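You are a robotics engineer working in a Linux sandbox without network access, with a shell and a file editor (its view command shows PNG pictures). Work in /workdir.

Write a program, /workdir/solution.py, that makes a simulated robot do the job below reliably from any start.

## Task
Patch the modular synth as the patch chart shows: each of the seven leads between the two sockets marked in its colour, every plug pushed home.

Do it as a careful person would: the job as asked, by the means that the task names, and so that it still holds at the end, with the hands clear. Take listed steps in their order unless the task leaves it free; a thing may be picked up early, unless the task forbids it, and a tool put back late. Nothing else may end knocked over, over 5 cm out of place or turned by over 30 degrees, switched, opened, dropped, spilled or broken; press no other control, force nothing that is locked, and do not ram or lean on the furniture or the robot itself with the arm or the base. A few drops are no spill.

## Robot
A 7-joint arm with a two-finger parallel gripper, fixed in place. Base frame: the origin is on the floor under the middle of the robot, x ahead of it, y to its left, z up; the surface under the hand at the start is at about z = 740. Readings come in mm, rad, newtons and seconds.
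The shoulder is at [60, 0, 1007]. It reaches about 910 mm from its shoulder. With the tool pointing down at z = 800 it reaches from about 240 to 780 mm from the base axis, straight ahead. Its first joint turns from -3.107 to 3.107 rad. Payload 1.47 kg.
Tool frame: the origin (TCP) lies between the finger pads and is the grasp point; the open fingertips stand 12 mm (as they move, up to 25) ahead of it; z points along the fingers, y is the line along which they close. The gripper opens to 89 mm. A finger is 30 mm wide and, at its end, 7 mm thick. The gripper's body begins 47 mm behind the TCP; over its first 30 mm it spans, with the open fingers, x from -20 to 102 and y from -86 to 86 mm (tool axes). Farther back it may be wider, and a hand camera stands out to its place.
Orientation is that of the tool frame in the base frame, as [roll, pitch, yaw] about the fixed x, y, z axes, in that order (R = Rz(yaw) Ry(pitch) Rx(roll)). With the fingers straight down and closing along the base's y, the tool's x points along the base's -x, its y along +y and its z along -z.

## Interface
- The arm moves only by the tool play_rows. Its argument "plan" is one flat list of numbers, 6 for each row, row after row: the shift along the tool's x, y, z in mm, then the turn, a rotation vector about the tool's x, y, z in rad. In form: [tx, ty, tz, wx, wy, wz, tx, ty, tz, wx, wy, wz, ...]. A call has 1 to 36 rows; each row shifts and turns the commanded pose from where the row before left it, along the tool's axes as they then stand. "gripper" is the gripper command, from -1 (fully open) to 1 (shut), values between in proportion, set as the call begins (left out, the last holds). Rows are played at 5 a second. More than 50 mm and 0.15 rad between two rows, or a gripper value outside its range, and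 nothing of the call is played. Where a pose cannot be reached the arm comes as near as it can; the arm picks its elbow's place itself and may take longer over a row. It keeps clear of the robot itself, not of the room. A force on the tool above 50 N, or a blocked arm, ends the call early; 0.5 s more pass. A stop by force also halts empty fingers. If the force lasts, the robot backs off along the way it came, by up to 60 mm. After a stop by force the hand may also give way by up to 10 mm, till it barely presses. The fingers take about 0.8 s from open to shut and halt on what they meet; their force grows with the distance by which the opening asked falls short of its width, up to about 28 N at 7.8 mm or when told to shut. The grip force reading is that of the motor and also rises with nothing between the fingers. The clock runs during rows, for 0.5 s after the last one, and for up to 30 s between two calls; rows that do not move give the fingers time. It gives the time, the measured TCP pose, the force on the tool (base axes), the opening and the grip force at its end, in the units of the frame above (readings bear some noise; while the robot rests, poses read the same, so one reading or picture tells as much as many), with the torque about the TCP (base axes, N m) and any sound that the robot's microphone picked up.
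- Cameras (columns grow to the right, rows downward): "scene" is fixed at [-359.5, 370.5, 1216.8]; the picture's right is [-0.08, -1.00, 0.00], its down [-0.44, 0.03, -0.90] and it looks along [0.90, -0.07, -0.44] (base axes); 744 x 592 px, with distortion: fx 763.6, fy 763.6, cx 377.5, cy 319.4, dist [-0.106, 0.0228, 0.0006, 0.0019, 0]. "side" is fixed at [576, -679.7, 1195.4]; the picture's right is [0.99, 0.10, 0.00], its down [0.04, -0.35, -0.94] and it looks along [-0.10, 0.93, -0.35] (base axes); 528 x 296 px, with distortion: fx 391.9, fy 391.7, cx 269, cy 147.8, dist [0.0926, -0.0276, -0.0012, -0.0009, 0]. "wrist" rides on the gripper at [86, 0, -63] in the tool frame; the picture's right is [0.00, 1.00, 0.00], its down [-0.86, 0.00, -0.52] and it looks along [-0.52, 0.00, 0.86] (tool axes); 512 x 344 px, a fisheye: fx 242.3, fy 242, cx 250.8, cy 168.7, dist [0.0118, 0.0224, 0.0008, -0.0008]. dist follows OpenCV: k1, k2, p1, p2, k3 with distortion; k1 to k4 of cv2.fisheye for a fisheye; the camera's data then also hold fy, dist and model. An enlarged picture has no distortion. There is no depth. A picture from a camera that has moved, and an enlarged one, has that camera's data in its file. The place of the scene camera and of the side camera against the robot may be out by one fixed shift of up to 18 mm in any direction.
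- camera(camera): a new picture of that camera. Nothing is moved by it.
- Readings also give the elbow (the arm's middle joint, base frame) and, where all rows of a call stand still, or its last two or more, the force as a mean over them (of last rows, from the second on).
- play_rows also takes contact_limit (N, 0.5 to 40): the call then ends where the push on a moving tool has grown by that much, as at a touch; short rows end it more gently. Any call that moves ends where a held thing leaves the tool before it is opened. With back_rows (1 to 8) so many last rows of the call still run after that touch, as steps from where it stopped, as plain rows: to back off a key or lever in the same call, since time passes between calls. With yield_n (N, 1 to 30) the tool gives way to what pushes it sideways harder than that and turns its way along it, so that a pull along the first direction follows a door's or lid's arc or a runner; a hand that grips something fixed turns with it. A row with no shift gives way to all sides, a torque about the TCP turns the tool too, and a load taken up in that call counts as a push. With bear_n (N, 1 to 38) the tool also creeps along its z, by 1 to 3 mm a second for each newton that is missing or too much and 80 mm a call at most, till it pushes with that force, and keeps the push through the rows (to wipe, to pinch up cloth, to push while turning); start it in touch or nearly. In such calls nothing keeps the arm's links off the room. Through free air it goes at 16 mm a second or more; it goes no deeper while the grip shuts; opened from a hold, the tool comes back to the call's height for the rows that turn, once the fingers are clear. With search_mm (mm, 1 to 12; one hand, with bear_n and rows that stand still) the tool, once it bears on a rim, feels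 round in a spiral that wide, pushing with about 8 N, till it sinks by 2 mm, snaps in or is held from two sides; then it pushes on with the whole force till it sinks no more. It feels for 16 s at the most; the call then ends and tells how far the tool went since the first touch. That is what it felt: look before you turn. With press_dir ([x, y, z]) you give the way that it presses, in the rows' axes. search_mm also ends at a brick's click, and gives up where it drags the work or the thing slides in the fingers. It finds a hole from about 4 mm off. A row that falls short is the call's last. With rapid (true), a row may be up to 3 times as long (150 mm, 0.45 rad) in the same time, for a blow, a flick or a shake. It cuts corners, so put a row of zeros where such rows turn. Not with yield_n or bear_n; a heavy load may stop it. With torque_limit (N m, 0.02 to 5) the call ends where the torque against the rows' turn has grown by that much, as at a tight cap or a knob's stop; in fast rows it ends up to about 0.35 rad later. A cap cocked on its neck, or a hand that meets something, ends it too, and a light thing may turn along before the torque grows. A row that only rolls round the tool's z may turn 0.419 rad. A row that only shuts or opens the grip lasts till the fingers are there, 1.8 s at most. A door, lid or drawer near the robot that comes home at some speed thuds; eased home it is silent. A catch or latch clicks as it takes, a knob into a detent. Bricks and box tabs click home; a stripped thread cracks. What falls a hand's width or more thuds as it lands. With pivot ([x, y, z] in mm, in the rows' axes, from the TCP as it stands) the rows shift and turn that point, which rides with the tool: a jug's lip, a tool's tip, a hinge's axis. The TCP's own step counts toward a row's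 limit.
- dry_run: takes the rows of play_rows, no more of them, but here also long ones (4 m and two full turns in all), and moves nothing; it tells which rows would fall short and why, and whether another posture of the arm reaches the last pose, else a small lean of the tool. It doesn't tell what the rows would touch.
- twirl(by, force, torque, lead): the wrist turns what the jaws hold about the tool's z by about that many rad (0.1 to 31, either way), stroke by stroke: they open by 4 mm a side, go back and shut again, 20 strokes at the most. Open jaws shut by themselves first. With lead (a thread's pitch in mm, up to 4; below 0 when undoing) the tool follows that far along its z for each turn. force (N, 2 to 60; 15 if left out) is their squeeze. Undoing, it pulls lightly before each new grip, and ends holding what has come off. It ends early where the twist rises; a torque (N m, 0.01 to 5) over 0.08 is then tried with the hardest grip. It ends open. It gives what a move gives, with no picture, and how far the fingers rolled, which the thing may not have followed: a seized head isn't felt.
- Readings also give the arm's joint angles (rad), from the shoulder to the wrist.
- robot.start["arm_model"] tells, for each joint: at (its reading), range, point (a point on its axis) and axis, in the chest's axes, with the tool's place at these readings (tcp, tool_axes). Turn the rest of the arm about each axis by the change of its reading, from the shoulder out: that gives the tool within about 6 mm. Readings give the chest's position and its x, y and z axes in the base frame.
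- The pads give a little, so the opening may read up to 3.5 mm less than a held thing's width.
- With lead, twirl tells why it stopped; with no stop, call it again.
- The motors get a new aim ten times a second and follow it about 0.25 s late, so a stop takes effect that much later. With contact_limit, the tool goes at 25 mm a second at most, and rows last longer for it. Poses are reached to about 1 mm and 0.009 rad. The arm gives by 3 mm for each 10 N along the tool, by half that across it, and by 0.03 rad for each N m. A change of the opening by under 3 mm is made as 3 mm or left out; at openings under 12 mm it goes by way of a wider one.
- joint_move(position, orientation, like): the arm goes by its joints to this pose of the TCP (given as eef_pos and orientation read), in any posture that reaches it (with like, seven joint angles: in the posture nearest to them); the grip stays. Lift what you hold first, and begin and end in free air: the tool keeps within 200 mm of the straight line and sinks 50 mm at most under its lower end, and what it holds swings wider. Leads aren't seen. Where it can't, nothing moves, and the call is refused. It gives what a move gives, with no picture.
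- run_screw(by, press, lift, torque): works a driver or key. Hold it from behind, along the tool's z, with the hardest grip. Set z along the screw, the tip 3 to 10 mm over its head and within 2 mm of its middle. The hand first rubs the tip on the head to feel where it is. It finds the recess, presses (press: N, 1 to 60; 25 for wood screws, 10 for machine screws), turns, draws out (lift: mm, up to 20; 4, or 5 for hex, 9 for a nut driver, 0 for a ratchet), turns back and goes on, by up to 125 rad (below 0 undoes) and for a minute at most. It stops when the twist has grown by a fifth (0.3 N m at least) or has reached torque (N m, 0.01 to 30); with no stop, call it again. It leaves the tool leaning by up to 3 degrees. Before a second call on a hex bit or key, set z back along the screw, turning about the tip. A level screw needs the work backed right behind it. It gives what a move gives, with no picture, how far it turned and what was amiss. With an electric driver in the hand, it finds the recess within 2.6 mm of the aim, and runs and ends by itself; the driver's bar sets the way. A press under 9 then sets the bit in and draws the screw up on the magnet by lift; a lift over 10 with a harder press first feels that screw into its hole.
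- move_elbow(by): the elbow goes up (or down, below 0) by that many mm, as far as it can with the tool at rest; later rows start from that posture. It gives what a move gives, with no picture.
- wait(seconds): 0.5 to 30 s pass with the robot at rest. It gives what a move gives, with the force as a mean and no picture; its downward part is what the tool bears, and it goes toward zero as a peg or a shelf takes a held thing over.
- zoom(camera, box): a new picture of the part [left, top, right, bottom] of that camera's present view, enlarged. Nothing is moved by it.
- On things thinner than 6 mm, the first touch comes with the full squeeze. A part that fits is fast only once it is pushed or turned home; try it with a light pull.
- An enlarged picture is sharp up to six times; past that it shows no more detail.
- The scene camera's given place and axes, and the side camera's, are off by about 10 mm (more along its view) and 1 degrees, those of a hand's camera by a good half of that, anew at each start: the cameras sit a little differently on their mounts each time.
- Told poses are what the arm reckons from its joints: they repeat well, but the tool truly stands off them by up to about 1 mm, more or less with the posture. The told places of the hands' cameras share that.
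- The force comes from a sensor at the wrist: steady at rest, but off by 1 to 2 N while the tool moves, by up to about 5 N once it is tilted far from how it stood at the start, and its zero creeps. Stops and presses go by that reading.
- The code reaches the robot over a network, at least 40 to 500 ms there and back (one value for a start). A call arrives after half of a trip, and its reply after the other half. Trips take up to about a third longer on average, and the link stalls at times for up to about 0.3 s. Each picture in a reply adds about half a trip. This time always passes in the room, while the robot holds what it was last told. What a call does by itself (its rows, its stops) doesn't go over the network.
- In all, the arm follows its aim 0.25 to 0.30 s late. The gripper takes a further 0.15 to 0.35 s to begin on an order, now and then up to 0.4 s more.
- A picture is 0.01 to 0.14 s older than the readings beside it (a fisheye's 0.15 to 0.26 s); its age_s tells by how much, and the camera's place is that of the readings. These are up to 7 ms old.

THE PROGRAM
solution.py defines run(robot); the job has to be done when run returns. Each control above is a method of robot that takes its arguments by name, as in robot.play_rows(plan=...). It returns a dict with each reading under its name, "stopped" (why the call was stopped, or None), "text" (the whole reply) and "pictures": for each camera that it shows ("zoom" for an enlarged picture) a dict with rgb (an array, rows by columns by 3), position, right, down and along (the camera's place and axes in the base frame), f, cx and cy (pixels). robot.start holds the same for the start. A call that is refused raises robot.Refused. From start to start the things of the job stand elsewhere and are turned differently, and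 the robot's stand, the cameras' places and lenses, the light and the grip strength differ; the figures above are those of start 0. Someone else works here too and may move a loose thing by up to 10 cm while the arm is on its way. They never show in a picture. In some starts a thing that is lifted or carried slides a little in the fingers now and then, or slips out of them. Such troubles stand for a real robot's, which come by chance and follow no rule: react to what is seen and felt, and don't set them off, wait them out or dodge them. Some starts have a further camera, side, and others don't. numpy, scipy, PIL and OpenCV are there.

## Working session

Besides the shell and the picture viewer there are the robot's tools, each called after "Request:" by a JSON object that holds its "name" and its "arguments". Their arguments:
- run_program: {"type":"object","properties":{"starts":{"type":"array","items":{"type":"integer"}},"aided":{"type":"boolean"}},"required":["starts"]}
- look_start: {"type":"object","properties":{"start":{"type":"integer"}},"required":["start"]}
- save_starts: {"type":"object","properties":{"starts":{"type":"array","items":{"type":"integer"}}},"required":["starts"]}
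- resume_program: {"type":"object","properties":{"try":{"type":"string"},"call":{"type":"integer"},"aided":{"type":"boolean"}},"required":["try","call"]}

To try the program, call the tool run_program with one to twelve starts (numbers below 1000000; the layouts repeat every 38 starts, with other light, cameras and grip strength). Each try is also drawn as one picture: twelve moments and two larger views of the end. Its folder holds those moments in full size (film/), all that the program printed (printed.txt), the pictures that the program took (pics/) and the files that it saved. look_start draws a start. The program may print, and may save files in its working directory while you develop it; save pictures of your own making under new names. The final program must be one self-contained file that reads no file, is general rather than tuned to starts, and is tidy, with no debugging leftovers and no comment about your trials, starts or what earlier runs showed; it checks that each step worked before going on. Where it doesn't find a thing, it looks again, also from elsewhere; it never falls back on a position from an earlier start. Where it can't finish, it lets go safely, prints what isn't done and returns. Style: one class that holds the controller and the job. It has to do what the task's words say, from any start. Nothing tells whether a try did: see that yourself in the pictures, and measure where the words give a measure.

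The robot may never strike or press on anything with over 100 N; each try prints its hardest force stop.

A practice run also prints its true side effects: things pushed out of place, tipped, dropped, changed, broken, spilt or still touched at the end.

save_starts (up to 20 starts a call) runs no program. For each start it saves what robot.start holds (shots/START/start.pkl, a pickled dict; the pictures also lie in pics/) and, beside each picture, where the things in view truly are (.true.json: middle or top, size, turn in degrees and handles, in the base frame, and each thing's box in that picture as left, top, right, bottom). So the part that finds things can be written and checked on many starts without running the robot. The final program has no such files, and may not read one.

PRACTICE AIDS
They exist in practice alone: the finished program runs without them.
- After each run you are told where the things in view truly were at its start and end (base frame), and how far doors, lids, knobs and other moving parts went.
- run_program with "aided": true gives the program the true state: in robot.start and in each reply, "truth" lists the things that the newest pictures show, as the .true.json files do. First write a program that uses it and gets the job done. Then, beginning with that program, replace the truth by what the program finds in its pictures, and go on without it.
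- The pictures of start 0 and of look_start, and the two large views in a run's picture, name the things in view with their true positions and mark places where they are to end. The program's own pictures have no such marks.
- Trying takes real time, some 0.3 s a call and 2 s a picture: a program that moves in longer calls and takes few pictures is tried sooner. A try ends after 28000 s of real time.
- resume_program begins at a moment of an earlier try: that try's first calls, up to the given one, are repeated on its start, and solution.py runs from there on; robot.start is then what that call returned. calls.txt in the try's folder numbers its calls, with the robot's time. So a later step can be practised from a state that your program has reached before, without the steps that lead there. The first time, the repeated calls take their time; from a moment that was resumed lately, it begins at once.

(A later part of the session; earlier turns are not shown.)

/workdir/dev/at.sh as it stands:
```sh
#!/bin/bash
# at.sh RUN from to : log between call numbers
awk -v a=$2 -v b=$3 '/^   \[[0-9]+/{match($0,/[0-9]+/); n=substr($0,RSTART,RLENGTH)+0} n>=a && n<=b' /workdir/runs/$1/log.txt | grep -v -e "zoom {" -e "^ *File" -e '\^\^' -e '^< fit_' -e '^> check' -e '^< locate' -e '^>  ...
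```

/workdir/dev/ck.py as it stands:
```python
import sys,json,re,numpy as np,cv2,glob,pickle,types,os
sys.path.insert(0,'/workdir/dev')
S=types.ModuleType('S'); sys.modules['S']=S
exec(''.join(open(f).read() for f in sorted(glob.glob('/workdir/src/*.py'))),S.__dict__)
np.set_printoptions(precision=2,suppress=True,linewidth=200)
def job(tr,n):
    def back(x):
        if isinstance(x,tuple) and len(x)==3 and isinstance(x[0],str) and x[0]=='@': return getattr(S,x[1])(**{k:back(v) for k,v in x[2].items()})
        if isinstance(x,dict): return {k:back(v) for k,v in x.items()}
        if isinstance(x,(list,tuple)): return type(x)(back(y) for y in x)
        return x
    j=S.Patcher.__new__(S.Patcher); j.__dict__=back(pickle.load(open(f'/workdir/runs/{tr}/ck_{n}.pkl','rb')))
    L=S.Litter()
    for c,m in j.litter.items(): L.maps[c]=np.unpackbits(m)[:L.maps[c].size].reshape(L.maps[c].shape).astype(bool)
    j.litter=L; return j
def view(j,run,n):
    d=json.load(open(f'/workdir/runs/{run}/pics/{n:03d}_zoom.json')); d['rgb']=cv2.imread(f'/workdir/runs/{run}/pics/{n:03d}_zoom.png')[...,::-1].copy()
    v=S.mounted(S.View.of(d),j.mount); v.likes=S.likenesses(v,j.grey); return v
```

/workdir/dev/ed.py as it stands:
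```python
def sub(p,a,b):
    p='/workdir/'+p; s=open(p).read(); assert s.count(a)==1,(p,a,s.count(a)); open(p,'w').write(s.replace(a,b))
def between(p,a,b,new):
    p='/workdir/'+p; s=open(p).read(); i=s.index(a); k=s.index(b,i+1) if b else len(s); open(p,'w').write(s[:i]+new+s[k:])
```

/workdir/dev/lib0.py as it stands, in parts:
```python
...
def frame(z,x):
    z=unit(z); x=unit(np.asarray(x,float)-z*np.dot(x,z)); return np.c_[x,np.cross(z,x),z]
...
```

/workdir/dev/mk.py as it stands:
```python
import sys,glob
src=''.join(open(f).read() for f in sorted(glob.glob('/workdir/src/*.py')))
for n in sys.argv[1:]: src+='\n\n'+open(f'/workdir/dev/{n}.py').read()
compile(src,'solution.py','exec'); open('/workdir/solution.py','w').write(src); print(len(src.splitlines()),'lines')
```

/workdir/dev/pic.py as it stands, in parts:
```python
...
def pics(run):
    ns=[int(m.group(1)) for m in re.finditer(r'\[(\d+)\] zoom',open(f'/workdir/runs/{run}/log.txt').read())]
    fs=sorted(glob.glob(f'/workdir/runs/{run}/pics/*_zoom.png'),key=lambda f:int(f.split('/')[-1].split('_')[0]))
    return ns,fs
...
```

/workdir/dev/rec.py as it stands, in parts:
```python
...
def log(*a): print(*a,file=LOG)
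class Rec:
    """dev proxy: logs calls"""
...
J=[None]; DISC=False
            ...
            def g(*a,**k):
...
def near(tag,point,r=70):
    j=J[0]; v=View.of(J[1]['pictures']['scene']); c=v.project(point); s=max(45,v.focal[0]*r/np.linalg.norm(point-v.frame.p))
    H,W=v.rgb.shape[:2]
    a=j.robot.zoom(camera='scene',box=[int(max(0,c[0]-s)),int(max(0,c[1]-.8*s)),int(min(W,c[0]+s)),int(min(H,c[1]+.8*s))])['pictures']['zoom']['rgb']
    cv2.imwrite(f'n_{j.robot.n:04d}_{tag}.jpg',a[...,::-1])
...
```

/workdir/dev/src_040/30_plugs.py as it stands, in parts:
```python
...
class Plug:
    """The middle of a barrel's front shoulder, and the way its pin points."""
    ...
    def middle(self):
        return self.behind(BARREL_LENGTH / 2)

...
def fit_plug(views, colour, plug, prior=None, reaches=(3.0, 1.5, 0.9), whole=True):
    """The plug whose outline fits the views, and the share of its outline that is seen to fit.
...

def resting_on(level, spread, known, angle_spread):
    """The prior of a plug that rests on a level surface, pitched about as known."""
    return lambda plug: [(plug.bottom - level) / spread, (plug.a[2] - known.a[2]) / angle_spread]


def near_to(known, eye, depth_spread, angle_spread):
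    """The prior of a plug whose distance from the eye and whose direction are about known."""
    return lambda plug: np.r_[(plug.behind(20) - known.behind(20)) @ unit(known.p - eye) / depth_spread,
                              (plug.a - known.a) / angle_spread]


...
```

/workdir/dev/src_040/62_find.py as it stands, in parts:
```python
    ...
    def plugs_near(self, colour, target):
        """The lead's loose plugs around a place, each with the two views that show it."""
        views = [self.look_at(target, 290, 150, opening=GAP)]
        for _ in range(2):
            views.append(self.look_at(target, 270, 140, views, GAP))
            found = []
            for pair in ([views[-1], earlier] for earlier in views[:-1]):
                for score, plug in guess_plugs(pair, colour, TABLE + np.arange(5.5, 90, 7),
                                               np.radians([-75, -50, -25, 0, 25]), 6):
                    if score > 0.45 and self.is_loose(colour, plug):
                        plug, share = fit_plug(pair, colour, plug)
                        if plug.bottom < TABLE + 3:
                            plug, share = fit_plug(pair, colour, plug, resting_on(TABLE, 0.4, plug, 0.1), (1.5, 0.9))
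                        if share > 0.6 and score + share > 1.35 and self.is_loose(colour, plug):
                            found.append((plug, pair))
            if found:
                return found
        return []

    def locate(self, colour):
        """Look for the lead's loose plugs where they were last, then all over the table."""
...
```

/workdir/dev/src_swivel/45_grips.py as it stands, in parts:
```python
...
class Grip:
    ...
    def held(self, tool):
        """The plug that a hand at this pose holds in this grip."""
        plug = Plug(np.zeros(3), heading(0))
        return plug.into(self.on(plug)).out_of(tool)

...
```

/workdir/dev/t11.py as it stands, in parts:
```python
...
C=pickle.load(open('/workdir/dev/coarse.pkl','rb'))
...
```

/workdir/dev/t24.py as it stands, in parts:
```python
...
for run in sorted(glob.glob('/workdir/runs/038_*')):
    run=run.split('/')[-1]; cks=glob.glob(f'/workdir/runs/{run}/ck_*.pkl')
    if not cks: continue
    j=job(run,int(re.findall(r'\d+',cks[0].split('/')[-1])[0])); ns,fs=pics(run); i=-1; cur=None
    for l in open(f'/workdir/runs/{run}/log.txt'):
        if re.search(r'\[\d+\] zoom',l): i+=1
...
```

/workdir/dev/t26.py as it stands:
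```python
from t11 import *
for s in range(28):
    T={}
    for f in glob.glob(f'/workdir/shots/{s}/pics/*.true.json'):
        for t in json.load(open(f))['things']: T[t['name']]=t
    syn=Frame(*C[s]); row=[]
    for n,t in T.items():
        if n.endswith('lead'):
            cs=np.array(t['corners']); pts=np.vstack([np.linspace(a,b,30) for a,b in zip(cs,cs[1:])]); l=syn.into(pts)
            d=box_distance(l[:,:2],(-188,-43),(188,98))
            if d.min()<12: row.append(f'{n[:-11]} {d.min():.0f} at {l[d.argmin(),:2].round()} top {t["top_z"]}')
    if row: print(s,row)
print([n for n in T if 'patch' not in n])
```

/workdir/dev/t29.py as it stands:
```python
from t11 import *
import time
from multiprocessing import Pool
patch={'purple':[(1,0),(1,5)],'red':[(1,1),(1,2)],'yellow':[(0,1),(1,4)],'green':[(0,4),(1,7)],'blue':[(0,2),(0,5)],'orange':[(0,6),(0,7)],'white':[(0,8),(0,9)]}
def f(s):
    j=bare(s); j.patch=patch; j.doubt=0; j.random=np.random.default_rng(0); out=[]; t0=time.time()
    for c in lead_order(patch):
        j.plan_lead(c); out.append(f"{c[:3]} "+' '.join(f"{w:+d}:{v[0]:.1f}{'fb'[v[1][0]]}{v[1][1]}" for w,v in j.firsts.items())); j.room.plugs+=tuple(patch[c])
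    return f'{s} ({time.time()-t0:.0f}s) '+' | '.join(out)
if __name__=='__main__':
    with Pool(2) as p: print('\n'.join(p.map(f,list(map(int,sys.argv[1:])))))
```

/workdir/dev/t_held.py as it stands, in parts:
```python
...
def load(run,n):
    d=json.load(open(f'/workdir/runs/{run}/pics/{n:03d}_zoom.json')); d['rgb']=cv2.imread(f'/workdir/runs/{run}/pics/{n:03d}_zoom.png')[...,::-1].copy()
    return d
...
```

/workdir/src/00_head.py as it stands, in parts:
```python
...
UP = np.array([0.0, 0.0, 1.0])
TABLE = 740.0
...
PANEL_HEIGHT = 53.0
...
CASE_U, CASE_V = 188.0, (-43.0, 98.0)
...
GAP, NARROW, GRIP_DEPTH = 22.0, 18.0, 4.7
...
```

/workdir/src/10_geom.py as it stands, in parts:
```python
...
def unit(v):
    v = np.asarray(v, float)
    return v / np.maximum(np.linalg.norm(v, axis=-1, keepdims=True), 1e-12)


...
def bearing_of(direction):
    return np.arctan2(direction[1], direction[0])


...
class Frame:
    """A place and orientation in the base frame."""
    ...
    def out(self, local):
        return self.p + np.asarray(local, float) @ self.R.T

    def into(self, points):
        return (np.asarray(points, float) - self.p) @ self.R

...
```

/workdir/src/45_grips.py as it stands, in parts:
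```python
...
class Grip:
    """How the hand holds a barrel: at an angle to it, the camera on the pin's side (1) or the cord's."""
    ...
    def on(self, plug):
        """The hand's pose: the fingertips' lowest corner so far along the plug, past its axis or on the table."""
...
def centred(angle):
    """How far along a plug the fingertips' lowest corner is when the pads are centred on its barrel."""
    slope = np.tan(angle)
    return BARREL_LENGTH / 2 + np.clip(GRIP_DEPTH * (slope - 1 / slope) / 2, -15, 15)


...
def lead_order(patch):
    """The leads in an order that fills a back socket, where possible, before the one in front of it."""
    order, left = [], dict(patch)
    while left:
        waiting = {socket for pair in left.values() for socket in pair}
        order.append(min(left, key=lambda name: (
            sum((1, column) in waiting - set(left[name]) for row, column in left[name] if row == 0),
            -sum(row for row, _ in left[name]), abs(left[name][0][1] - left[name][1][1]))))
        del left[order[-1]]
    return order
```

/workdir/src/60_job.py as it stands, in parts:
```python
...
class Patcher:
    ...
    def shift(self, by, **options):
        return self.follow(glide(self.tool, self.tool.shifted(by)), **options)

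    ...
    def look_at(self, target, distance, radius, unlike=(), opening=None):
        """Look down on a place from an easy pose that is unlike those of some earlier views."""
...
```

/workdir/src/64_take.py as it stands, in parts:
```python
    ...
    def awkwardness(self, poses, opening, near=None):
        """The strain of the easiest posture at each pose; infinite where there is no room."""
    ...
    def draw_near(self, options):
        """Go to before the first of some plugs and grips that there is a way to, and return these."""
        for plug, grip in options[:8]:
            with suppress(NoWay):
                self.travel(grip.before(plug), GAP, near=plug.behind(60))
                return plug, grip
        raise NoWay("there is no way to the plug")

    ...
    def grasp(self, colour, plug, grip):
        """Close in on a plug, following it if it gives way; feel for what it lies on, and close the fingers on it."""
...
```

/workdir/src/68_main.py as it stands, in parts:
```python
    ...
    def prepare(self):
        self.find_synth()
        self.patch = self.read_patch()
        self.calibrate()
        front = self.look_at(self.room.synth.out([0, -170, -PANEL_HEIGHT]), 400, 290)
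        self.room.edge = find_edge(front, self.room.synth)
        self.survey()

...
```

```bash
cd /workdir && cat > /tmp/p2.py <<'EOF'
from ed import *
sub('src/45_grips.py','abs(left[name][0][1] - left[name][1][1]))))','max(column for _, column in left[name]))))')
EOF
PYTHONPATH=dev python3 /tmp/p2.py && python3 dev/mk.py rec e6 && cd dev && OMP_NUM_THREADS=1 python3 t29.py 5 12 14 9; cd ..; python3 dev/t26.py; dev/hi.sh 040_start9 'CK .* red' 90 | tail -75
```

```text
2097 lines
5 (36s) red +1:2.4b1 -1:2.4b2 | pur +1:1.4b0 -1:1.7b5 | yel +1:2.3f1 -1:2.8b4 | gre +1:1.6f4 -1:1.7b7 | blu +1:4.6f2 -1:3.0f5 | ora +1:1.9f6 -1:1.5f7 | whi +1:1.2f8 -1:0.7f9
12 (64s) red +1:3.7b2 -1:3.7b2 | pur +1:2.5b0 -1:2.5b5 | yel +1:4.6f1 -1:5.1b4 | gre +1:3.6f4 -1:2.1b7 | blu +1:8.0f2 -1:5.9f5 | ora +1:3.6f6 -1:2.7f6 | whi +1:2.5f8 -1:1.8f9
14 (60s) red +1:3.2b1 -1:3.2b2 | pur +1:2.3b0 -1:2.3b5 | yel +1:3.2f1 -1:3.8b4 | gre +1:2.9f4 -1:2.0b7 | blu +1:6.4f2 -1:4.8f5 | ora +1:3.6f6 -1:2.7f7 | whi +1:1.8f8 -1:1.3f9
9 (31s) red +1:1.5b1 -1:1.3b2 | pur +1:1.3b0 -1:0.9b5 | yel +1:1.6f1 -1:2.6b4 | gre +1:1.3f4 -1:1.7b7 | blu +1:3.1f2 -1:2.9f5 | ora +1:3.2f6 -1:2.4f7 | whi +1:1.9f8 -1:1.3f9
5 ['blue 7 at [-137.  -50.] top 745.0']
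9 ['yellow -9 at [178. -34.] top 745.0']
16 ['yellow -17 at [171. -26.] top 745.0']
21 ['blue -6 at [-178.  -37.] top 745.0']
24 ['blue -0 at [-181.  -43.] top 745.0']
[]
 CK 247 red
254 < plugs_near [[([ 376.8 -149.7 745.2],[-0.5 0.8 -0. ])],[([ 340.5 -174.9 745.4],[-0.5 0.8 -0. ])]]
256 < draw_near [([ 340.5 -174.9 745.4],[-0.5 0.8 -0. ]),Grip(75,-1,28,0)]
   rims 1.1
 267 hing left the tool; the commanded pose is now the measured o 
267 ! hoist Failed: the plug slipped out of the fingers
267 ! lay_out Failed: the plug slipped out of the fingers
267 ! bring Failed: the plug slipped out of the fingers
267 ! plug_in Failed: the plug slipped out of the fingers
267 > let_go yellow
277 < plugs_near [[([ 400.4 -109.3 745.2],[ 0.1 0.9 -0.2])],[([ 396.5 -141.6 746.0],[-0.4 0.8 0.0])]]
279 < draw_near [([ 396.5 -141.6 746.0],[-0.4 0.8 0.0]),Grip(75,-1,28,-8)]
283 ! seen_anew Failed: the yellow plug is not where it was
287 ! close_on Failed: the fingers did not close on the yellow plug's barrel
287 ! grasp Failed: the fingers did not close on the yellow plug's barrel
287 ! take Failed: the fingers did not close on the yellow plug's barrel
287 ! plug_in Failed: the fingers did not close on the yellow plug's barrel
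287 > let_go yellow
298 < plugs_near [[([ 386.1 -109.7 745.5],[-0.0 1. -0.0])],[([ 402.8 -138.6 745.5],[-0.3 0.9 0. ])]]
300 < draw_near [([ 386.1 -109.7 745.5],[-0.0 1. -0.0]),Grip(75,-1,28,0)]
306 ! grasp Failed: the fingers met something beside the yellow plug
306 ! take Failed: the fingers met something beside the yellow plug
306 ! plug_in Failed: the fingers met something beside the yellow plug
306 > let_go yellow
317 < plugs_near [[([ 386.3 -112.0 751.7],[0.0 0.9 0.2])],[([ 402.1 -140.9 749.4],[-0.3 0.9 0.1])]]
320 < draw_near [([ 386.3 -112.0 751.7],[0.0 0.9 0.2]),Grip(105,1,4,-15)]
327 ! close_on Failed: the fingers did not close on the yellow plug's barrel
327 ! grasp Failed: the fingers did not close on the yellow plug's barrel
327 ! take Failed: the fingers did not close on the yellow plug's barrel
327 ! plug_in Failed: the fingers did not close on the yellow plug's barrel
327 > let_go yellow
338 < plugs_near [[([ 401.2 -139.5 745.8],[-0.3 0.9 0.0])],[([ 387.9 -110.9 745.3],[ 0.0 1. -0. ])]]
341 < draw_near [([ 387.9 -110.9 745.3],[ 0.0 1. -0. ]),Grip(79,-1,28,0)]
347 ! grasp Failed: the fingers met something beside the yellow plug
347 ! take Failed: the fingers met something beside the yellow plug
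347 ! plug_in Failed: the fingers met something beside the yellow plug
347 > let_go yellow
358 < plugs_near [[([ 389.2 -112.2 750.1],[0.0 0.9 0.2])],[([ 402.3 -141.1 748.1],[-0.3 0.9 0.1])]]
360 < draw_near [([ 402.3 -141.1 748.1],[-0.3 0.9 0.1]),Grip(120,1,16,-8)]
369 > lay_down yellow
369 < handy_spot ([335.1 -93.6 745.5],[0.1 0.9 0. ])
379 < plugs_near [[([329.8 -83.6 745.3],[-0.0 1. -0. ])]]
382 < draw_near [([329.8 -83.6 745.3],[-0.0 1. -0. ]),Grip(75,-1,28,0)]
   rims 1.1
 396 hing left the tool; the commanded pose is now the measured o 
396 ! hoist Failed: the plug slipped out of the fingers
396 ! lay_out Failed: the plug slipped out of the fingers
396 ! bring Failed: the plug slipped out of the fingers
396 ! plug_in Failed: the plug slipped out of the fingers
396 > let_go yellow
400 CK 401 yellow
```

```bash
cd /workdir && dev/at.sh 040_start9 307 318 | head -30; grep -A12 '^   \[31[67]' runs/040_start9/log.txt | grep fit_plug | head; ls runs/040_start9/pics | sed -n 1,400p | grep -E '^(3[0-6][0-9])_zoom.png' | tr '\n' ' '; cat dev/montage.py
```

```text
! take Failed: the fingers met something beside the yellow plug
! plug_in Failed: the fingers met something beside the yellow plug
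> let_go yellow
> release
 [309] r 3 p=[385.9 -130.3 774.9] F=[-0.2 0.9 0.8] w=22.0 
 [310] r 3 p=[385.8 -138.1 844.4] F=[-0.3 0.2 0.1] w=22.0 
> plug_in yellow
> take yellow
> locate yellow
> plugs_near yellow [ 385.94 -109.6 740. ]
 [312] jm p=[384.9 -112.2 940.1] F=[-0.1 0.7 -0.1] w=22.0 
 [313] jm p=[385.1 -109.3 953.2] F=[-0.3 0.4 -0.2] w=22.0 
 [314] r 1 p=[385.0 -109.3 953.2] F=[-0.1 0.4 -0.2] w=22.0 
 [316] jm p=[382.4 -113.9 934.2] F=[-0.4 0.7 0.3] w=22.0 
 [317] r 1 p=[382.6 -113.9 934.2] F=[-0.6 0.9 0.3] w=22.0 
< plugs_near [[Plug([ 386.34 -112.07 751.73],[0.02 0.96 0.27]),[V,V]],[Plug([ 402.16 -140.96 749.42],[-0.34 0.93 0.17]),[V,V]]]
< fit_plug [Plug([ 386.19 -112.13  750.81],[0.02 0.97 0.23]),1.00]
< fit_plug [Plug([ 386.34 -112.07  751.73],[0.02 0.96 0.27]),1.00]
< fit_plug [Plug([ 401.98 -141.03  748.32],[-0.34  0.93  0.14]),1.00]
< fit_plug [Plug([ 402.16 -140.96  749.42],[-0.34  0.93  0.17]),1.00]
302_zoom.png 308_zoom.png 310_zoom.png 311_zoom.png 314_zoom.png 317_zoom.png 320_zoom.png 324_zoom.png 327_zoom.png 331_zoom.png 332_zoom.png 335_zoom.png 339_zoom.png 343_zoom.png 346_zoom.png 349_zoom.png 351_zoom.png 352_zoom.png 355_zoom.png 359_zoom.png 362_zoom.png 367_zoom.png import sys, cv2, numpy as np
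def montage(ims, cols, scale=1.0):
    h=max(i.shape[0] for i in ims); w=max(i.shape[1] for i in ims)
    rows=(len(ims)+cols-1)//cols
    M=np.zeros((rows*h,cols*w,3),np.uint8)
    for k,i in enumerate(ims):
        r,c=divmod(k,cols); M[r*h:r*h+i.shape[0],c*w:c*w+i.shape[1]]=i
    if scale!=1: M=cv2.resize(M,None,fx=scale,fy=scale,interpolation=cv2.INTER_AREA if scale<1 else cv2.INTER_CUBIC)
    return M
if __name__=='__main__':
    out,cols,scale=sys.argv[1],int(sys.argv[2]),float(sys.argv[3])
    ims=[]
    for f in sys.argv[4:]:
        i=cv2.imread(f); cv2.putText(i,f[-32:],(3,14),0,0.45,(0,255,255),1); ims.append(i)
    cv2.imwrite(out,montage(ims,cols,scale))
```

```bash
cd /workdir && cat > dev/t30.py <<'EOF'
from ck import *
from S import *
import re
from multiprocessing import Pool
def cases(run):
    L=open(f'/workdir/runs/{run}/log.txt').read().split('\n'); out=[]; cur=None
    for l in L:
        m=re.match(r'> plugs_near (\w+)',l)
        if m: cur=[m[1],[]]
        m=re.match(r'   \[(\d+)\] zoom',l)
        if m and cur: cur[1].append(int(m[1]))
        if l.startswith('< plugs_near') and cur:
            for p,a in re.findall(r'Plug\(\[([^]]*)\],\[([^]]*)\]',l):
                P=Plug(np.array(p.split(),float),unit(np.array(a.split(),float)))
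                if P.bottom<TABLE+6 and len(cur[1])==2: out.append((run,cur[0],cur[1],P))
            cur=None
    return out
def pic(run,n):
    fs=sorted(glob.glob(f'/workdir/runs/{run}/pics/*_zoom.json'),key=lambda f:int(os.path.basename(f).split('_')[0]))
    zs=[int(m) for m in re.findall(r'   \[(\d+)\] zoom',open(f'/workdir/runs/{run}/log.txt').read())]
    return int(os.path.basename(fs[zs.index(n)]).split('_')[0])
def f(c):
    run,col,ns,P=c
    ck=sorted(int(x.split('_')[-1][:-4]) for x in glob.glob(f'/workdir/runs/{run}/ck_*.pkl'))[0]; j=job(run,ck)
    pair=[view(j,run,pic(run,n)) for n in ns[::-1]]
    free,s0=fit_plug(pair,col,P,None,(1.5,0.9))
    a=unit(P.a*[1,1,0]); lv=Plug(P.middle*[1,1,0]+UP*745.5+12*a,a)
    lev,s1=fit_plug(pair,col,lv,lambda p:[(p.bottom-TABLE)/0.4,p.a[2]/0.02])
    base=unit(pair[0].frame.p-pair[1].frame.p)
    return f'{run[-7:]} {ns[1]} {col[:3]} base.a={abs(base@a):.2f} was z={P.middle[2]:.1f} az={P.a[2]:.2f} | free z={free.middle[2]:.1f} az={free.a[2]:.2f} s={s0:.2f} | level z={lev.middle[2]:.1f} az={lev.a[2]:.2f} s={s1:.2f}'
if __name__=='__main__':
    cs=[c for r in sys.argv[1:] for c in cases(r) if abs(c[3].a[2])>0.09 or c[3].middle[2]>747.5]
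    with Pool(2) as p: print('\n'.join(p.map(f,cs)))
EOF
cd dev && OMP_NUM_THREADS=1 python3 t30.py 040_start{1,2,5,6,7,9,10,11}
```

```text
_start1 117 pur base.a=0.80 was z=755.0 az=-0.55 | free z=754.2 az=-0.55 s=1.00 | level z=746.2 az=-0.04 s=0.86
_start1 214 red base.a=0.83 was z=756.9 az=-0.64 | free z=754.2 az=-0.62 s=0.99 | level z=746.1 az=-0.05 s=0.80
_start1 297 red base.a=0.84 was z=757.3 az=-0.65 | free z=756.4 az=-0.65 s=1.00 | level z=746.3 az=0.03 s=0.82
_start1 339 red base.a=0.79 was z=755.8 az=-0.59 | free z=754.7 az=-0.59 s=1.00 | level z=746.3 az=-0.04 s=0.76
_start1 380 red base.a=0.91 was z=757.9 az=-0.69 | free z=755.4 az=-0.67 s=1.00 | level z=746.3 az=-0.03 s=0.79
_start1 398 red base.a=0.70 was z=758.7 az=-0.70 | free z=758.6 az=-0.70 s=1.00 | level z=746.1 az=0.02 s=0.74
_start1 437 red base.a=0.75 was z=755.0 az=-0.56 | free z=753.8 az=-0.56 s=0.95 | level z=746.6 az=-0.05 s=0.76
_start2 100 pur base.a=0.90 was z=755.7 az=-0.60 | free z=751.7 az=-0.57 s=1.00 | level z=745.7 az=0.00 s=0.86
_start2 210 red base.a=0.96 was z=756.8 az=-0.64 | free z=754.7 az=-0.63 s=1.00 | level z=746.0 az=-0.01 s=0.97
_start2 322 yel base.a=0.94 was z=755.1 az=-0.56 | free z=753.6 az=-0.58 s=1.00 | level z=746.2 az=-0.02 s=0.91
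_start2 430 gre base.a=0.48 was z=751.0 az=-0.39 | free z=750.0 az=-0.39 s=1.00 | level z=746.8 az=-0.11 s=0.99
_start2 540 blu base.a=0.36 was z=753.1 az=-0.48 | free z=751.2 az=-0.47 s=1.00 | level z=745.8 az=-0.03 s=0.96
_start2 645 ora base.a=0.73 was z=760.3 az=-0.79 | free z=757.2 az=-0.78 s=1.00 | level z=746.2 az=-0.02 s=0.63
_start2 753 whi base.a=0.73 was z=746.9 az=-0.14 | free z=746.3 az=-0.14 s=1.00 | level z=746.3 az=-0.07 s=1.00
_start5 95 pur base.a=0.94 was z=753.7 az=-0.49 | free z=753.6 az=-0.51 s=1.00 | level z=746.3 az=-0.02 s=0.91
_start5 204 red base.a=0.85 was z=755.5 az=-0.57 | free z=755.1 az=-0.57 s=0.97 | level z=746.3 az=-0.03 s=0.74
_start5 381 yel base.a=0.98 was z=747.6 az=-0.17 | free z=748.2 az=-0.11 s=1.00 | level z=746.7 az=-0.03 s=1.00
_start5 490 gre base.a=0.51 was z=751.1 az=-0.39 | free z=750.6 az=-0.39 s=1.00 | level z=747.0 az=-0.13 s=0.99
_start5 627 blu base.a=0.32 was z=757.7 az=-0.66 | free z=757.4 az=-0.66 s=0.95 | level z=745.9 az=-0.02 s=0.66
_start5 652 blu base.a=0.75 was z=755.4 az=-0.57 | free z=754.5 az=-0.57 s=0.83 | level z=745.9 az=-0.02 s=0.59
_start5 711 blu base.a=0.86 was z=756.1 az=-0.59 | free z=756.7 az=-0.59 s=1.00 | level z=746.0 az=-0.04 s=0.84
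_start5 738 blu base.a=0.59 was z=748.5 az=-0.29 | free z=747.5 az=-0.29 s=0.96 | level z=746.9 az=-0.12 s=1.00
_start5 844 ora base.a=0.97 was z=750.8 az=-0.38 | free z=750.0 az=-0.38 s=0.99 | level z=746.1 az=-0.03 s=0.95
_start5 948 whi base.a=0.15 was z=746.5 az=-0.10 | free z=745.8 az=-0.10 s=1.00 | level z=746.3 az=-0.07 s=1.00
_start6 64 pur base.a=0.56 was z=747.0 az=-0.15 | free z=746.1 az=-0.14 s=1.00 | level z=746.1 az=-0.06 s=1.00
_start6 123 pur base.a=0.89 was z=753.4 az=-0.49 | free z=752.1 az=-0.46 s=1.00 | level z=745.9 az=-0.04 s=0.96
_start6 228 red base.a=0.87 was z=761.5 az=-0.80 | free z=763.2 az=-0.81 s=1.00 | level z=746.3 az=-0.03 s=0.75
_start6 255 red base.a=0.73 was z=758.1 az=-0.68 | free z=757.3 az=-0.68 s=1.00 | level z=746.1 az=0.02 s=0.76
_start6 306 yel base.a=0.91 was z=748.0 az=0.27 | free z=745.5 az=0.25 s=1.00 | level z=745.6 az=0.02 s=1.00
_start6 306 yel base.a=0.92 was z=747.9 az=0.25 | free z=745.2 az=0.22 s=1.00 | level z=745.5 az=0.02 s=1.00
_start6 361 yel base.a=0.85 was z=757.6 az=-0.65 | free z=757.9 az=-0.65 s=1.00 | level z=746.6 az=-0.03 s=0.75
_start6 475 gre base.a=0.95 was z=750.9 az=-0.40 | free z=749.1 az=-0.44 s=1.00 | level z=746.6 az=-0.05 s=1.00
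_start6 576 blu base.a=0.74 was z=753.9 az=-0.51 | free z=752.6 az=-0.52 s=1.00 | level z=746.3 az=0.03 s=0.92
_start6 677 ora base.a=0.81 was z=753.1 az=-0.47 | free z=752.6 az=-0.47 s=1.00 | level z=746.0 az=-0.05 s=0.97
_start7 95 pur base.a=0.91 was z=753.5 az=-0.49 | free z=752.4 az=-0.48 s=0.99 | level z=745.9 az=-0.03 s=0.96
_start7 198 red base.a=0.89 was z=756.6 az=-0.62 | free z=755.4 az=-0.62 s=1.00 | level z=746.4 az=-0.03 s=0.91
_start7 300 yel base.a=0.89 was z=757.4 az=-0.65 | free z=756.4 az=-0.65 s=1.00 | level z=746.2 az=-0.03 s=0.79
_start7 407 gre base.a=0.91 was z=749.9 az=-0.34 | free z=749.6 az=-0.35 s=0.99 | level z=745.9 az=-0.03 s=0.93
_start7 519 blu base.a=0.91 was z=753.0 az=-0.47 | free z=752.3 az=-0.46 s=1.00 | level z=746.3 az=-0.05 s=0.97
_start7 633 ora base.a=0.85 was z=752.4 az=-0.44 | free z=752.5 az=-0.46 s=1.00 | level z=746.2 az=-0.06 s=0.93
_start7 734 whi base.a=0.84 was z=746.3 az=-0.09 | free z=745.3 az=-0.09 s=1.00 | level z=745.6 az=-0.03 s=1.00
_start9 104 pur base.a=0.25 was z=755.5 az=-0.57 | free z=754.4 az=-0.57 s=1.00 | level z=745.7 az=0.00 s=0.86
_start9 207 red base.a=0.94 was z=755.9 az=-0.59 | free z=754.7 az=-0.59 s=1.00 | level z=746.2 az=-0.03 s=0.88
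_start9 278 yel base.a=0.26 was z=748.3 az=-0.26 | free z=748.6 az=-0.26 s=1.00 | level z=747.1 az=-0.12 s=1.00
_start9 318 yel base.a=0.98 was z=748.5 az=0.27 | free z=748.4 az=0.28 s=1.00 | level z=745.7 az=0.02 s=1.00
_start9 318 yel base.a=0.96 was z=747.4 az=0.17 | free z=747.2 az=0.22 s=1.00 | level z=745.7 az=0.02 s=1.00
_start9 359 yel base.a=0.98 was z=747.6 az=0.21 | free z=747.5 az=0.23 s=1.00 | level z=745.7 az=0.01 s=1.00
_start9 359 yel base.a=0.94 was z=746.7 az=0.12 | free z=745.8 az=0.13 s=1.00 | level z=745.6 az=0.02 s=1.00
start10 92 pur base.a=0.89 was z=754.9 az=-0.55 | free z=753.9 az=-0.55 s=1.00 | level z=746.3 az=-0.03 s=0.91
start10 195 red base.a=0.91 was z=753.3 az=-0.49 | free z=752.1 az=-0.50 s=0.99 | level z=746.0 az=-0.03 s=0.93
start10 303 yel base.a=0.85 was z=757.1 az=-0.63 | free z=757.7 az=-0.63 s=1.00 | level z=746.5 az=-0.04 s=0.76
start10 460 gre base.a=0.83 was z=756.6 az=-0.63 | free z=754.0 az=-0.62 s=1.00 | level z=746.4 az=-0.05 s=0.79
start10 572 blu base.a=0.91 was z=752.3 az=-0.44 | free z=751.3 az=-0.45 s=1.00 | level z=746.0 az=-0.04 s=0.96
start10 620 ora base.a=0.79 was z=746.9 az=0.16 | free z=742.5 az=0.17 s=1.00 | level z=745.3 az=0.01 s=0.95
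start10 675 ora base.a=0.83 was z=752.9 az=-0.46 | free z=752.8 az=-0.48 s=0.99 | level z=746.5 az=-0.06 s=0.95
start10 783 whi base.a=0.90 was z=746.6 az=-0.10 | free z=746.6 az=-0.10 s=1.00 | level z=745.8 az=-0.02 s=1.00
start10 783 whi base.a=0.90 was z=748.5 az=-0.26 | free z=749.8 az=-0.27 s=0.67 | level z=746.2 az=-0.03 s=0.68
start11 101 pur base.a=0.95 was z=753.0 az=-0.46 | free z=753.4 az=-0.46 s=1.00 | level z=746.6 az=-0.04 s=0.91
start11 462 yel base.a=0.40 was z=756.1 az=-0.59 | free z=757.0 az=-0.59 s=1.00 | level z=745.7 az=0.01 s=0.86
start11 574 gre base.a=0.13 was z=756.2 az=-0.61 | free z=755.0 az=-0.60 s=1.00 | level z=746.3 az=-0.03 s=0.78
start11 675 blu base.a=0.85 was z=751.5 az=-0.41 | free z=750.9 az=-0.41 s=1.00 | level z=747.0 az=-0.10 s=0.99
start11 772 ora base.a=0.97 was z=750.7 az=-0.37 | free z=750.6 az=-0.37 s=1.00 | level z=746.2 az=-0.04 s=0.96
```

```bash
cd /workdir && cat > /tmp/p3.py <<'EOF'
from ed import *
between('src/30_plugs.py','def resting_on(','def near_to(','''def resting(known):
    """The prior of a plug that rests on the table, pitched about as known but hardly with its pin up."""
    return lambda plug: [(plug.bottom - TABLE) / 0.4, (plug.a[2] - min(known.a[2], 0)) / 0.1, max(plug.a[2], 0) / 0.02]


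''')
sub('src/62_find.py','resting_on(TABLE, 0.4, plug, 0.1), (1.5, 0.9))','resting(plug), (2.0, 1.5, 0.9))')
EOF
PYTHONPATH=dev python3 /tmp/p3.py; ls runs/040_start9/pics/*_zoom.png | sed -n '1,400p' | grep -E '/(0[0-6][0-9]|2[4-9][0-9]|3[7-9][0-9]|4[0-9][0-9])_' | xargs -n1 basename | tr '\n' ' '; dev/at.sh 040_start9 256 270; dev/at.sh 040_start9 360 398 | grep -v '^[<>!]' | cut -c1-90
```

```text
004_zoom.png 007_zoom.png 011_zoom.png 015_zoom.png 019_zoom.png 023_zoom.png 026_zoom.png 030_zoom.png 035_zoom.png 039_zoom.png 043_zoom.png 047_zoom.png 050_zoom.png 054_zoom.png 058_zoom.png 061_zoom.png 067_zoom.png 089_zoom.png 091_zoom.png 092_zoom.png 099_zoom.png 102_zoom.png 119_zoom.png 126_zoom.png 129_zoom.png 133_zoom.png 136_zoom.png 141_zoom.png 149_zoom.png 151_zoom.png 152_zoom.png 159_zoom.png 171_zoom.png 177_zoom.png 180_zoom.png 185_zoom.png 188_zoom.png 193_zoom.png 211_zoom.png 213_zoom.png 214_zoom.png 221_zoom.png 235_zoom.png 241_zoom.png 244_zoom.png 247_zoom.png 250_zoom.png 255_zoom.png 263_zoom.png 266_zoom.png 267_zoom.png 273_zoom.png 287_zoom.png 293_zoom.png 296_zoom.png 299_zoom.png 302_zoom.png 308_zoom.png 310_zoom.png 311_zoom.png 314_zoom.png 317_zoom.png 320_zoom.png 324_zoom.png 327_zoom.png 331_zoom.png 332_zoom.png 335_zoom.png 339_zoom.png 343_zoom.png 346_zoom.png 349_zoom.png 351_zoom.png 352_zoom.png 355_zoom.png 359_zoom.png 362_zoom.png 367_zoom.png 370_zoom.png 373_zoom.png 374_zoom.png 377_zoom.png 381_zoom.png 385_zoom.png 389_zoom.png 392_zoom.png 394_zoom.png 395_zoom.png 398_zoom.png 402_zoom.png 405_zoom.png 409_zoom.png 412_zoom.png 424_zoom.png 427_zoom.png 432_zoom.png 435_zoom.png 438_zoom.png 443_zoom.png 445_zoom.png 446_zoom.png 449_zoom.png 452_zoom.png  [256] jm p=[357.5 -200.9 822.4] F=[-0.2 0.6 0.6] w=22.0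 
< draw_near [Plug([ 340.57 -174.92 745.47],[-0.57 0.82 -0. ]),Grip(75,-1,28,0)]
> grasp yellow Plug([ 340.57 -174.92 745.47],[-0.57 0.82 -0. ]) Grip(75,-1,28,0)
 [257] r 1 p=[357.5 -200.8 822.7] F=[0.0 0.4 0.8] w=22.0 
> seen_anew yellow Plug([ 340.57 -174.92 745.47],[-0.57 0.82 -0. ]) 1.00
< seen_anew Plug([ 341.73 -175.5 746.56],[-0.57 0.82 0.03])
 [259] r 3 p=[352.5 -190.9 785.2] F=[0.0 0.3 0.4] w=22.0 
 [260] r 2 p=[352.9 -190.9 775.1] F=[-0.4 0.8 0.7] w=22.0 
> seen_anew yellow Plug([ 341.73 -175.5 746.56],[-0.57 0.82 0.03]) 2.00
< seen_anew Plug([ 341.66 -175.18 746.38],[-0.57 0.82 0.03])
 [262] r 8 {lim: 3.0} p=[353.2 -191.4 768.2] F=[-0.1 0.4 1.1] w=22.0 STOP8
 [263] r 1 p=[353.3 -191.4 769.0] F=[-0.1 0.4 0.2] w=22.0 
> close_on yellow Plug([-13.44 -0. 27.54],[-0.97 0. 0.25]) Grip(75,-1,28,0)
 [264] r 2 {g: 1.0} p=[353.3 -191.4 769.0] F=[-0.4 0.7 0.5] w=10.1 
> bring yellow
 [265] r 2 p=[356.8 -196.9 822.9] F=[-0.3 0.6 -0.2] w=10.1 
< check_held True held Plug([-13.86 0.08 27.67],[-0.96 0. 0.27])
> entry [1,4] 0.45
< entry [-0.61,[-0.1 -0.1 -0. 2.3 0.1 1.2 0.4]..[ 0.8 0.6 -0.2 2.8 1.2 -1.3 0.3]]
> lay_out [316.33 36. 740.05] [517.24 -71.81 793.05] M
> hoist
 [267] jm p=[371.2 -202.7 1012.2] F=[-0.5 0.4 5.3] w=0.0 thud the held thing left the tool; the commanded pose is now the measured o 
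! hoist Failed: the plug slipped out of the fingers
! lay_out Failed: the plug slipped out of the fingers
! bring Failed: the plug slipped out of the fingers
! plug_in Failed: the plug slipped out of the fingers
> let_go yellow
> release
 [270] r 3 {g: 0.51} p=[370.5 -202.7 1006.2] F=[-0.3 0.5 0.1] w=22.0 
 [360] jm p=[390.8 -143.8 821.6] F=[0.0 0.1 0.1] w=22.0 
 [361] r 1 p=[390.9 -144.1 821.7] F=[0.1 0.1 0.2] w=22.0 
 [363] r 3 p=[403.3 -155.2 789.2] F=[-0.2 0.3 -0.2] w=22.0 
 [364] r 2 p=[403.5 -155.3 779.3] F=[-0.3 0.3 0.2] w=22.0 
 [366] r 8 {lim: 3.0} p=[403.4 -155.3 771.0] F=[-0.4 0.6 0.8] w=22.0 STOP8
 [367] r 1 p=[403.4 -155.6 771.9] F=[-0.3 0.3 0.1] w=22.0 
 [368] r 2 {g: 1.0} p=[403.4 -155.6 771.9] F=[0.1 0.1 -0.2] w=10.8 
 [369] r 2 p=[393.8 -147.5 821.4] F=[0.2 -5.3 -5.8] w=10.4 
 [370] jm p=[332.5 -111.8 814.7] F=[3.5 -3.8 -3.3] w=10.4 
 [371] r 1 p=[331.1 -107.0 778.6] F=[-0.2 2.3 3.0] w=10.4 
 [372] r 6 {lim: 3.0} p=[330.3 -107.9 774.2] F=[-0.3 0.4 0.2] w=10.4 STOP5
 [373] r 3 {g: 0.51} p=[330.3 -108.0 774.2] F=[-0.2 0.0 0.2] w=22.0 
 [374] r 3 p=[333.3 -93.0 839.7] F=[-0.2 0.3 0.1] w=22.0 
 [375] jm p=[332.8 -105.7 959.6] F=[-0.3 0.1 0.5] w=22.0 
 [376] r 1 p=[332.6 -105.6 959.0] F=[-0.3 0.6 0.4] w=22.0 
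 [378] jm p=[363.0 -116.9 937.1] F=[-0.4 0.2 0.6] w=22.0 
 [379] r 1 p=[362.7 -116.8 937.0] F=[-0.3 0.5 0.7] w=22.0 
 [381] jm p=[331.0 -114.6 872.4] F=[-0.4 0.4 0.6] w=22.0 
 [382] jm p=[330.7 -114.6 822.0] F=[-0.4 0.1 0.4] w=22.0 
 [383] r 1 p=[330.9 -114.6 822.3] F=[-0.4 0.0 0.5] w=22.0 
 [385] r 3 p=[331.0 -103.1 785.3] F=[-0.5 0.4 0.7] w=22.0 
 [386] r 2 p=[332.1 -103.1 775.5] F=[-0.6 0.7 0.8] w=22.0 
 [388] r 3 p=[331.3 -106.9 785.8] F=[-0.2 -0.1 0.7] w=22.0 
 [389] r 2 p=[331.4 -106.9 775.5] F=[-0.7 0.3 0.6] w=22.0 
 [391] r 8 {lim: 3.0} p=[332.3 -107.1 768.5] F=[-0.5 0.3 1.3] w=22.0 STOP8
 [392] r 1 p=[332.4 -107.2 769.7] F=[-0.6 0.5 0.4] w=22.0 
 [393] r 2 {g: 1.0} p=[332.4 -107.2 769.7] F=[-0.6 0.4 0.5] w=10.4 
 [394] r 2 p=[332.5 -115.4 821.5] F=[1.4 -2.3 -4.6] w=10.4 
 [396] jm p=[347.5 -108.5 883.8] F=[0.4 2.3 4.6] w=0.0 the held thing left the tool; the c
```

```bash
cd /workdir && python3 dev/montage.py /tmp/m.png 3 0.75 runs/040_start9/pics/{247,250,296,299,424,427}_zoom.png && python3 -c "
import cv2;print(cv2.imread('/tmp/m.png').shape)"
```

```text
(768, 1152, 3)
```

View /tmp/m.png

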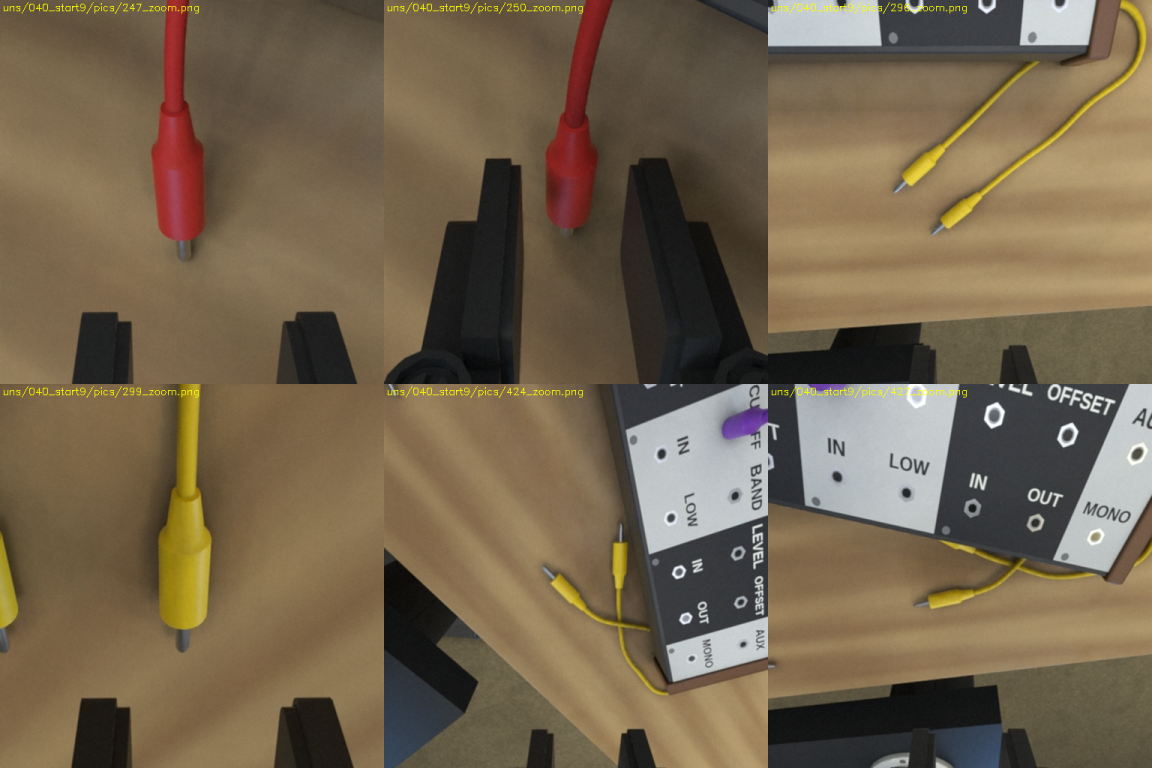

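```bash
cd /workdir && python3 - <<'EOF'
import json,glob,pickle,sys,numpy as np
sys.path.insert(0,'dev')
from t11 import *
for s,c in ((9,'yellow'),(16,'yellow'),(21,'blue'),(24,'blue')):
    T={}
    for f in glob.glob(f'/workdir/shots/{s}/pics/*.true.json'):
        for t in json.load(open(f))['things']: T[t['name']]=t
    syn=Frame(*C[s]); t=T[c+' patch lead']
    print(s,syn.p,np.degrees(bearing_of(syn.R[:,0])),{k:v for k,v in t.items() if k not in('corners','box')}); print((syn.into(np.array(t['corners']))+[0,0,53]).round(1).tolist())
print(list(T))
print({k:v for k,v in T[[n for n in T if 'synth' in n][0]].items()} if any('synth' in n for n in T) else '')
EOF
ls runs/040_start9 | grep -v -E '^(ck|d_|n_)'; ls runs/040_start9 | grep -E '^(d_|n_)' | tr '\n' ' '
```

```text
9 [495. -80. 792.] -96.00000000000001 {'name': 'yellow patch lead', 'centre': [421.0, -251.0, 742.0], 'top_z': 745.0}
[[136.3, -120.4, 6.0], [234.5, -30.7, 3.0], [214.8, -5.6, 3.0], [107.7, -87.2, 6.0]]
16 [415. 330. 792.] -45.0 {'name': 'yellow patch lead', 'centre': [464.0, 197.0, 742.0], 'top_z': 745.0}
[[70.0, -108.2, 6.0], [189.5, -53.7, 3.0], [179.6, -22.6, 3.0], [52.3, -67.9, 6.0]]
21 [495. -30. 792.] -93.0 {'name': 'blue patch lead', 'centre': [441.0, 135.0, 743.0], 'top_z': 745.0}
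[[-105.3, -111.7, 6.0], [-86.4, -71.6, 6.0], [-206.9, -25.9, 3.0], [-222.5, -53.7, 3.0]]
24 [505. -35. 792.] -90.0 {'name': 'blue patch lead', 'centre': [422.0, 104.0, 742.0], 'top_z': 745.0}
[[-84.0, -136.0, 6.0], [-64.0, -97.0, 6.0], [-181.0, -43.0, 3.0], [-198.0, -70.0, 3.0]]
['red patch lead', 'red patch plug', 'yellow patch lead', 'yellow patch plug', 'purple patch lead', 'purple patch plug', 'blue patch lead', 'blue patch plug', 'green patch lead', 'green patch plug', 'orange patch lead']

calls.txt
film
film.png
log.txt
pics
printed.txt
solution.py
d_0095_withdraw.jpg d_0141_withdraw.jpg d_0199_withdraw.jpg d_0247_withdraw.jpg d_0272_let_go.jpg d_0292_let_go.jpg d_0311_let_go.jpg d_0332_let_go.jpg d_0352_let_go.jpg d_0401_let_go.jpg n_0268_f_bring.jpg n_0269_w_bring.jpg n_0288_f_grasp.jpg n_0289_w_grasp.jpg n_0307_f_grasp.jpg n_0308_w_grasp.jpg n_0328_f_grasp.jpg n_0329_w_grasp.jpg n_0348_f_grasp.jpg n_0349_w_grasp.jpg n_0397_f_bring.jpg n_0398_w_bring.jpg 
```

```bash
cd /workdir && cat > dev/e7.py <<'EOF'
def run(robot):
    j=Patcher(Rec(robot)); J[0]=j; J.append(robot.start)
    try:
        j.prepare(); syn=j.room.synth
        x,y=syn.p[:2]; colour,sg=('blue',-1) if abs(y+32)<15 else ('yellow',1)
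        corner=syn.out([sg*CASE_U,CASE_V[0],-PANEL_HEIGHT])
        j.look_at(corner+30*sg*syn.R[:,0]-30*syn.R[:,1],200,90,opening=GAP)
        found=j.locate(colour)
        plug=max((p for p,_ in found),key=lambda p:syn.into(p.middle)[1])
        grips=[Grip(np.radians(a),s,centred(np.radians(a))) for a in (89,75,105) for s in (1,-1)]
        cost=j.awkwardness([g.on(plug) for g in grips],GAP,plug.middle)+np.array([0,0,1,1,1,1]); log(cost)
        plug,grip=j.draw_near([(plug,grips[k]) for k in np.argsort(cost)])
        j.grasp(colour,plug,grip); j.shift(UP*10)
        for u,v in ((sg*175,-135),(sg*215,-150),(sg*250,-160),(sg*285,-175)):
            goal=syn.out([u,v,0]); d=(goal-j.tool.out(j.held.middle))*[1,1,0]
            n=int(np.linalg.norm(d)/15)+1
            for k in range(n):
                if j.shift(d/n,contact_limit=15,still=2): break
            near('pull',corner,130)
        for k in range(8):
            if j.shift(UP*40,contact_limit=8,still=2): break
        near('up',corner+UP*100,250)
    except Exception as e: print(repr(e)); log(traceback.format_exc())
EOF
python3 dev/mk.py rec e7
```

```text
2106 lines
```

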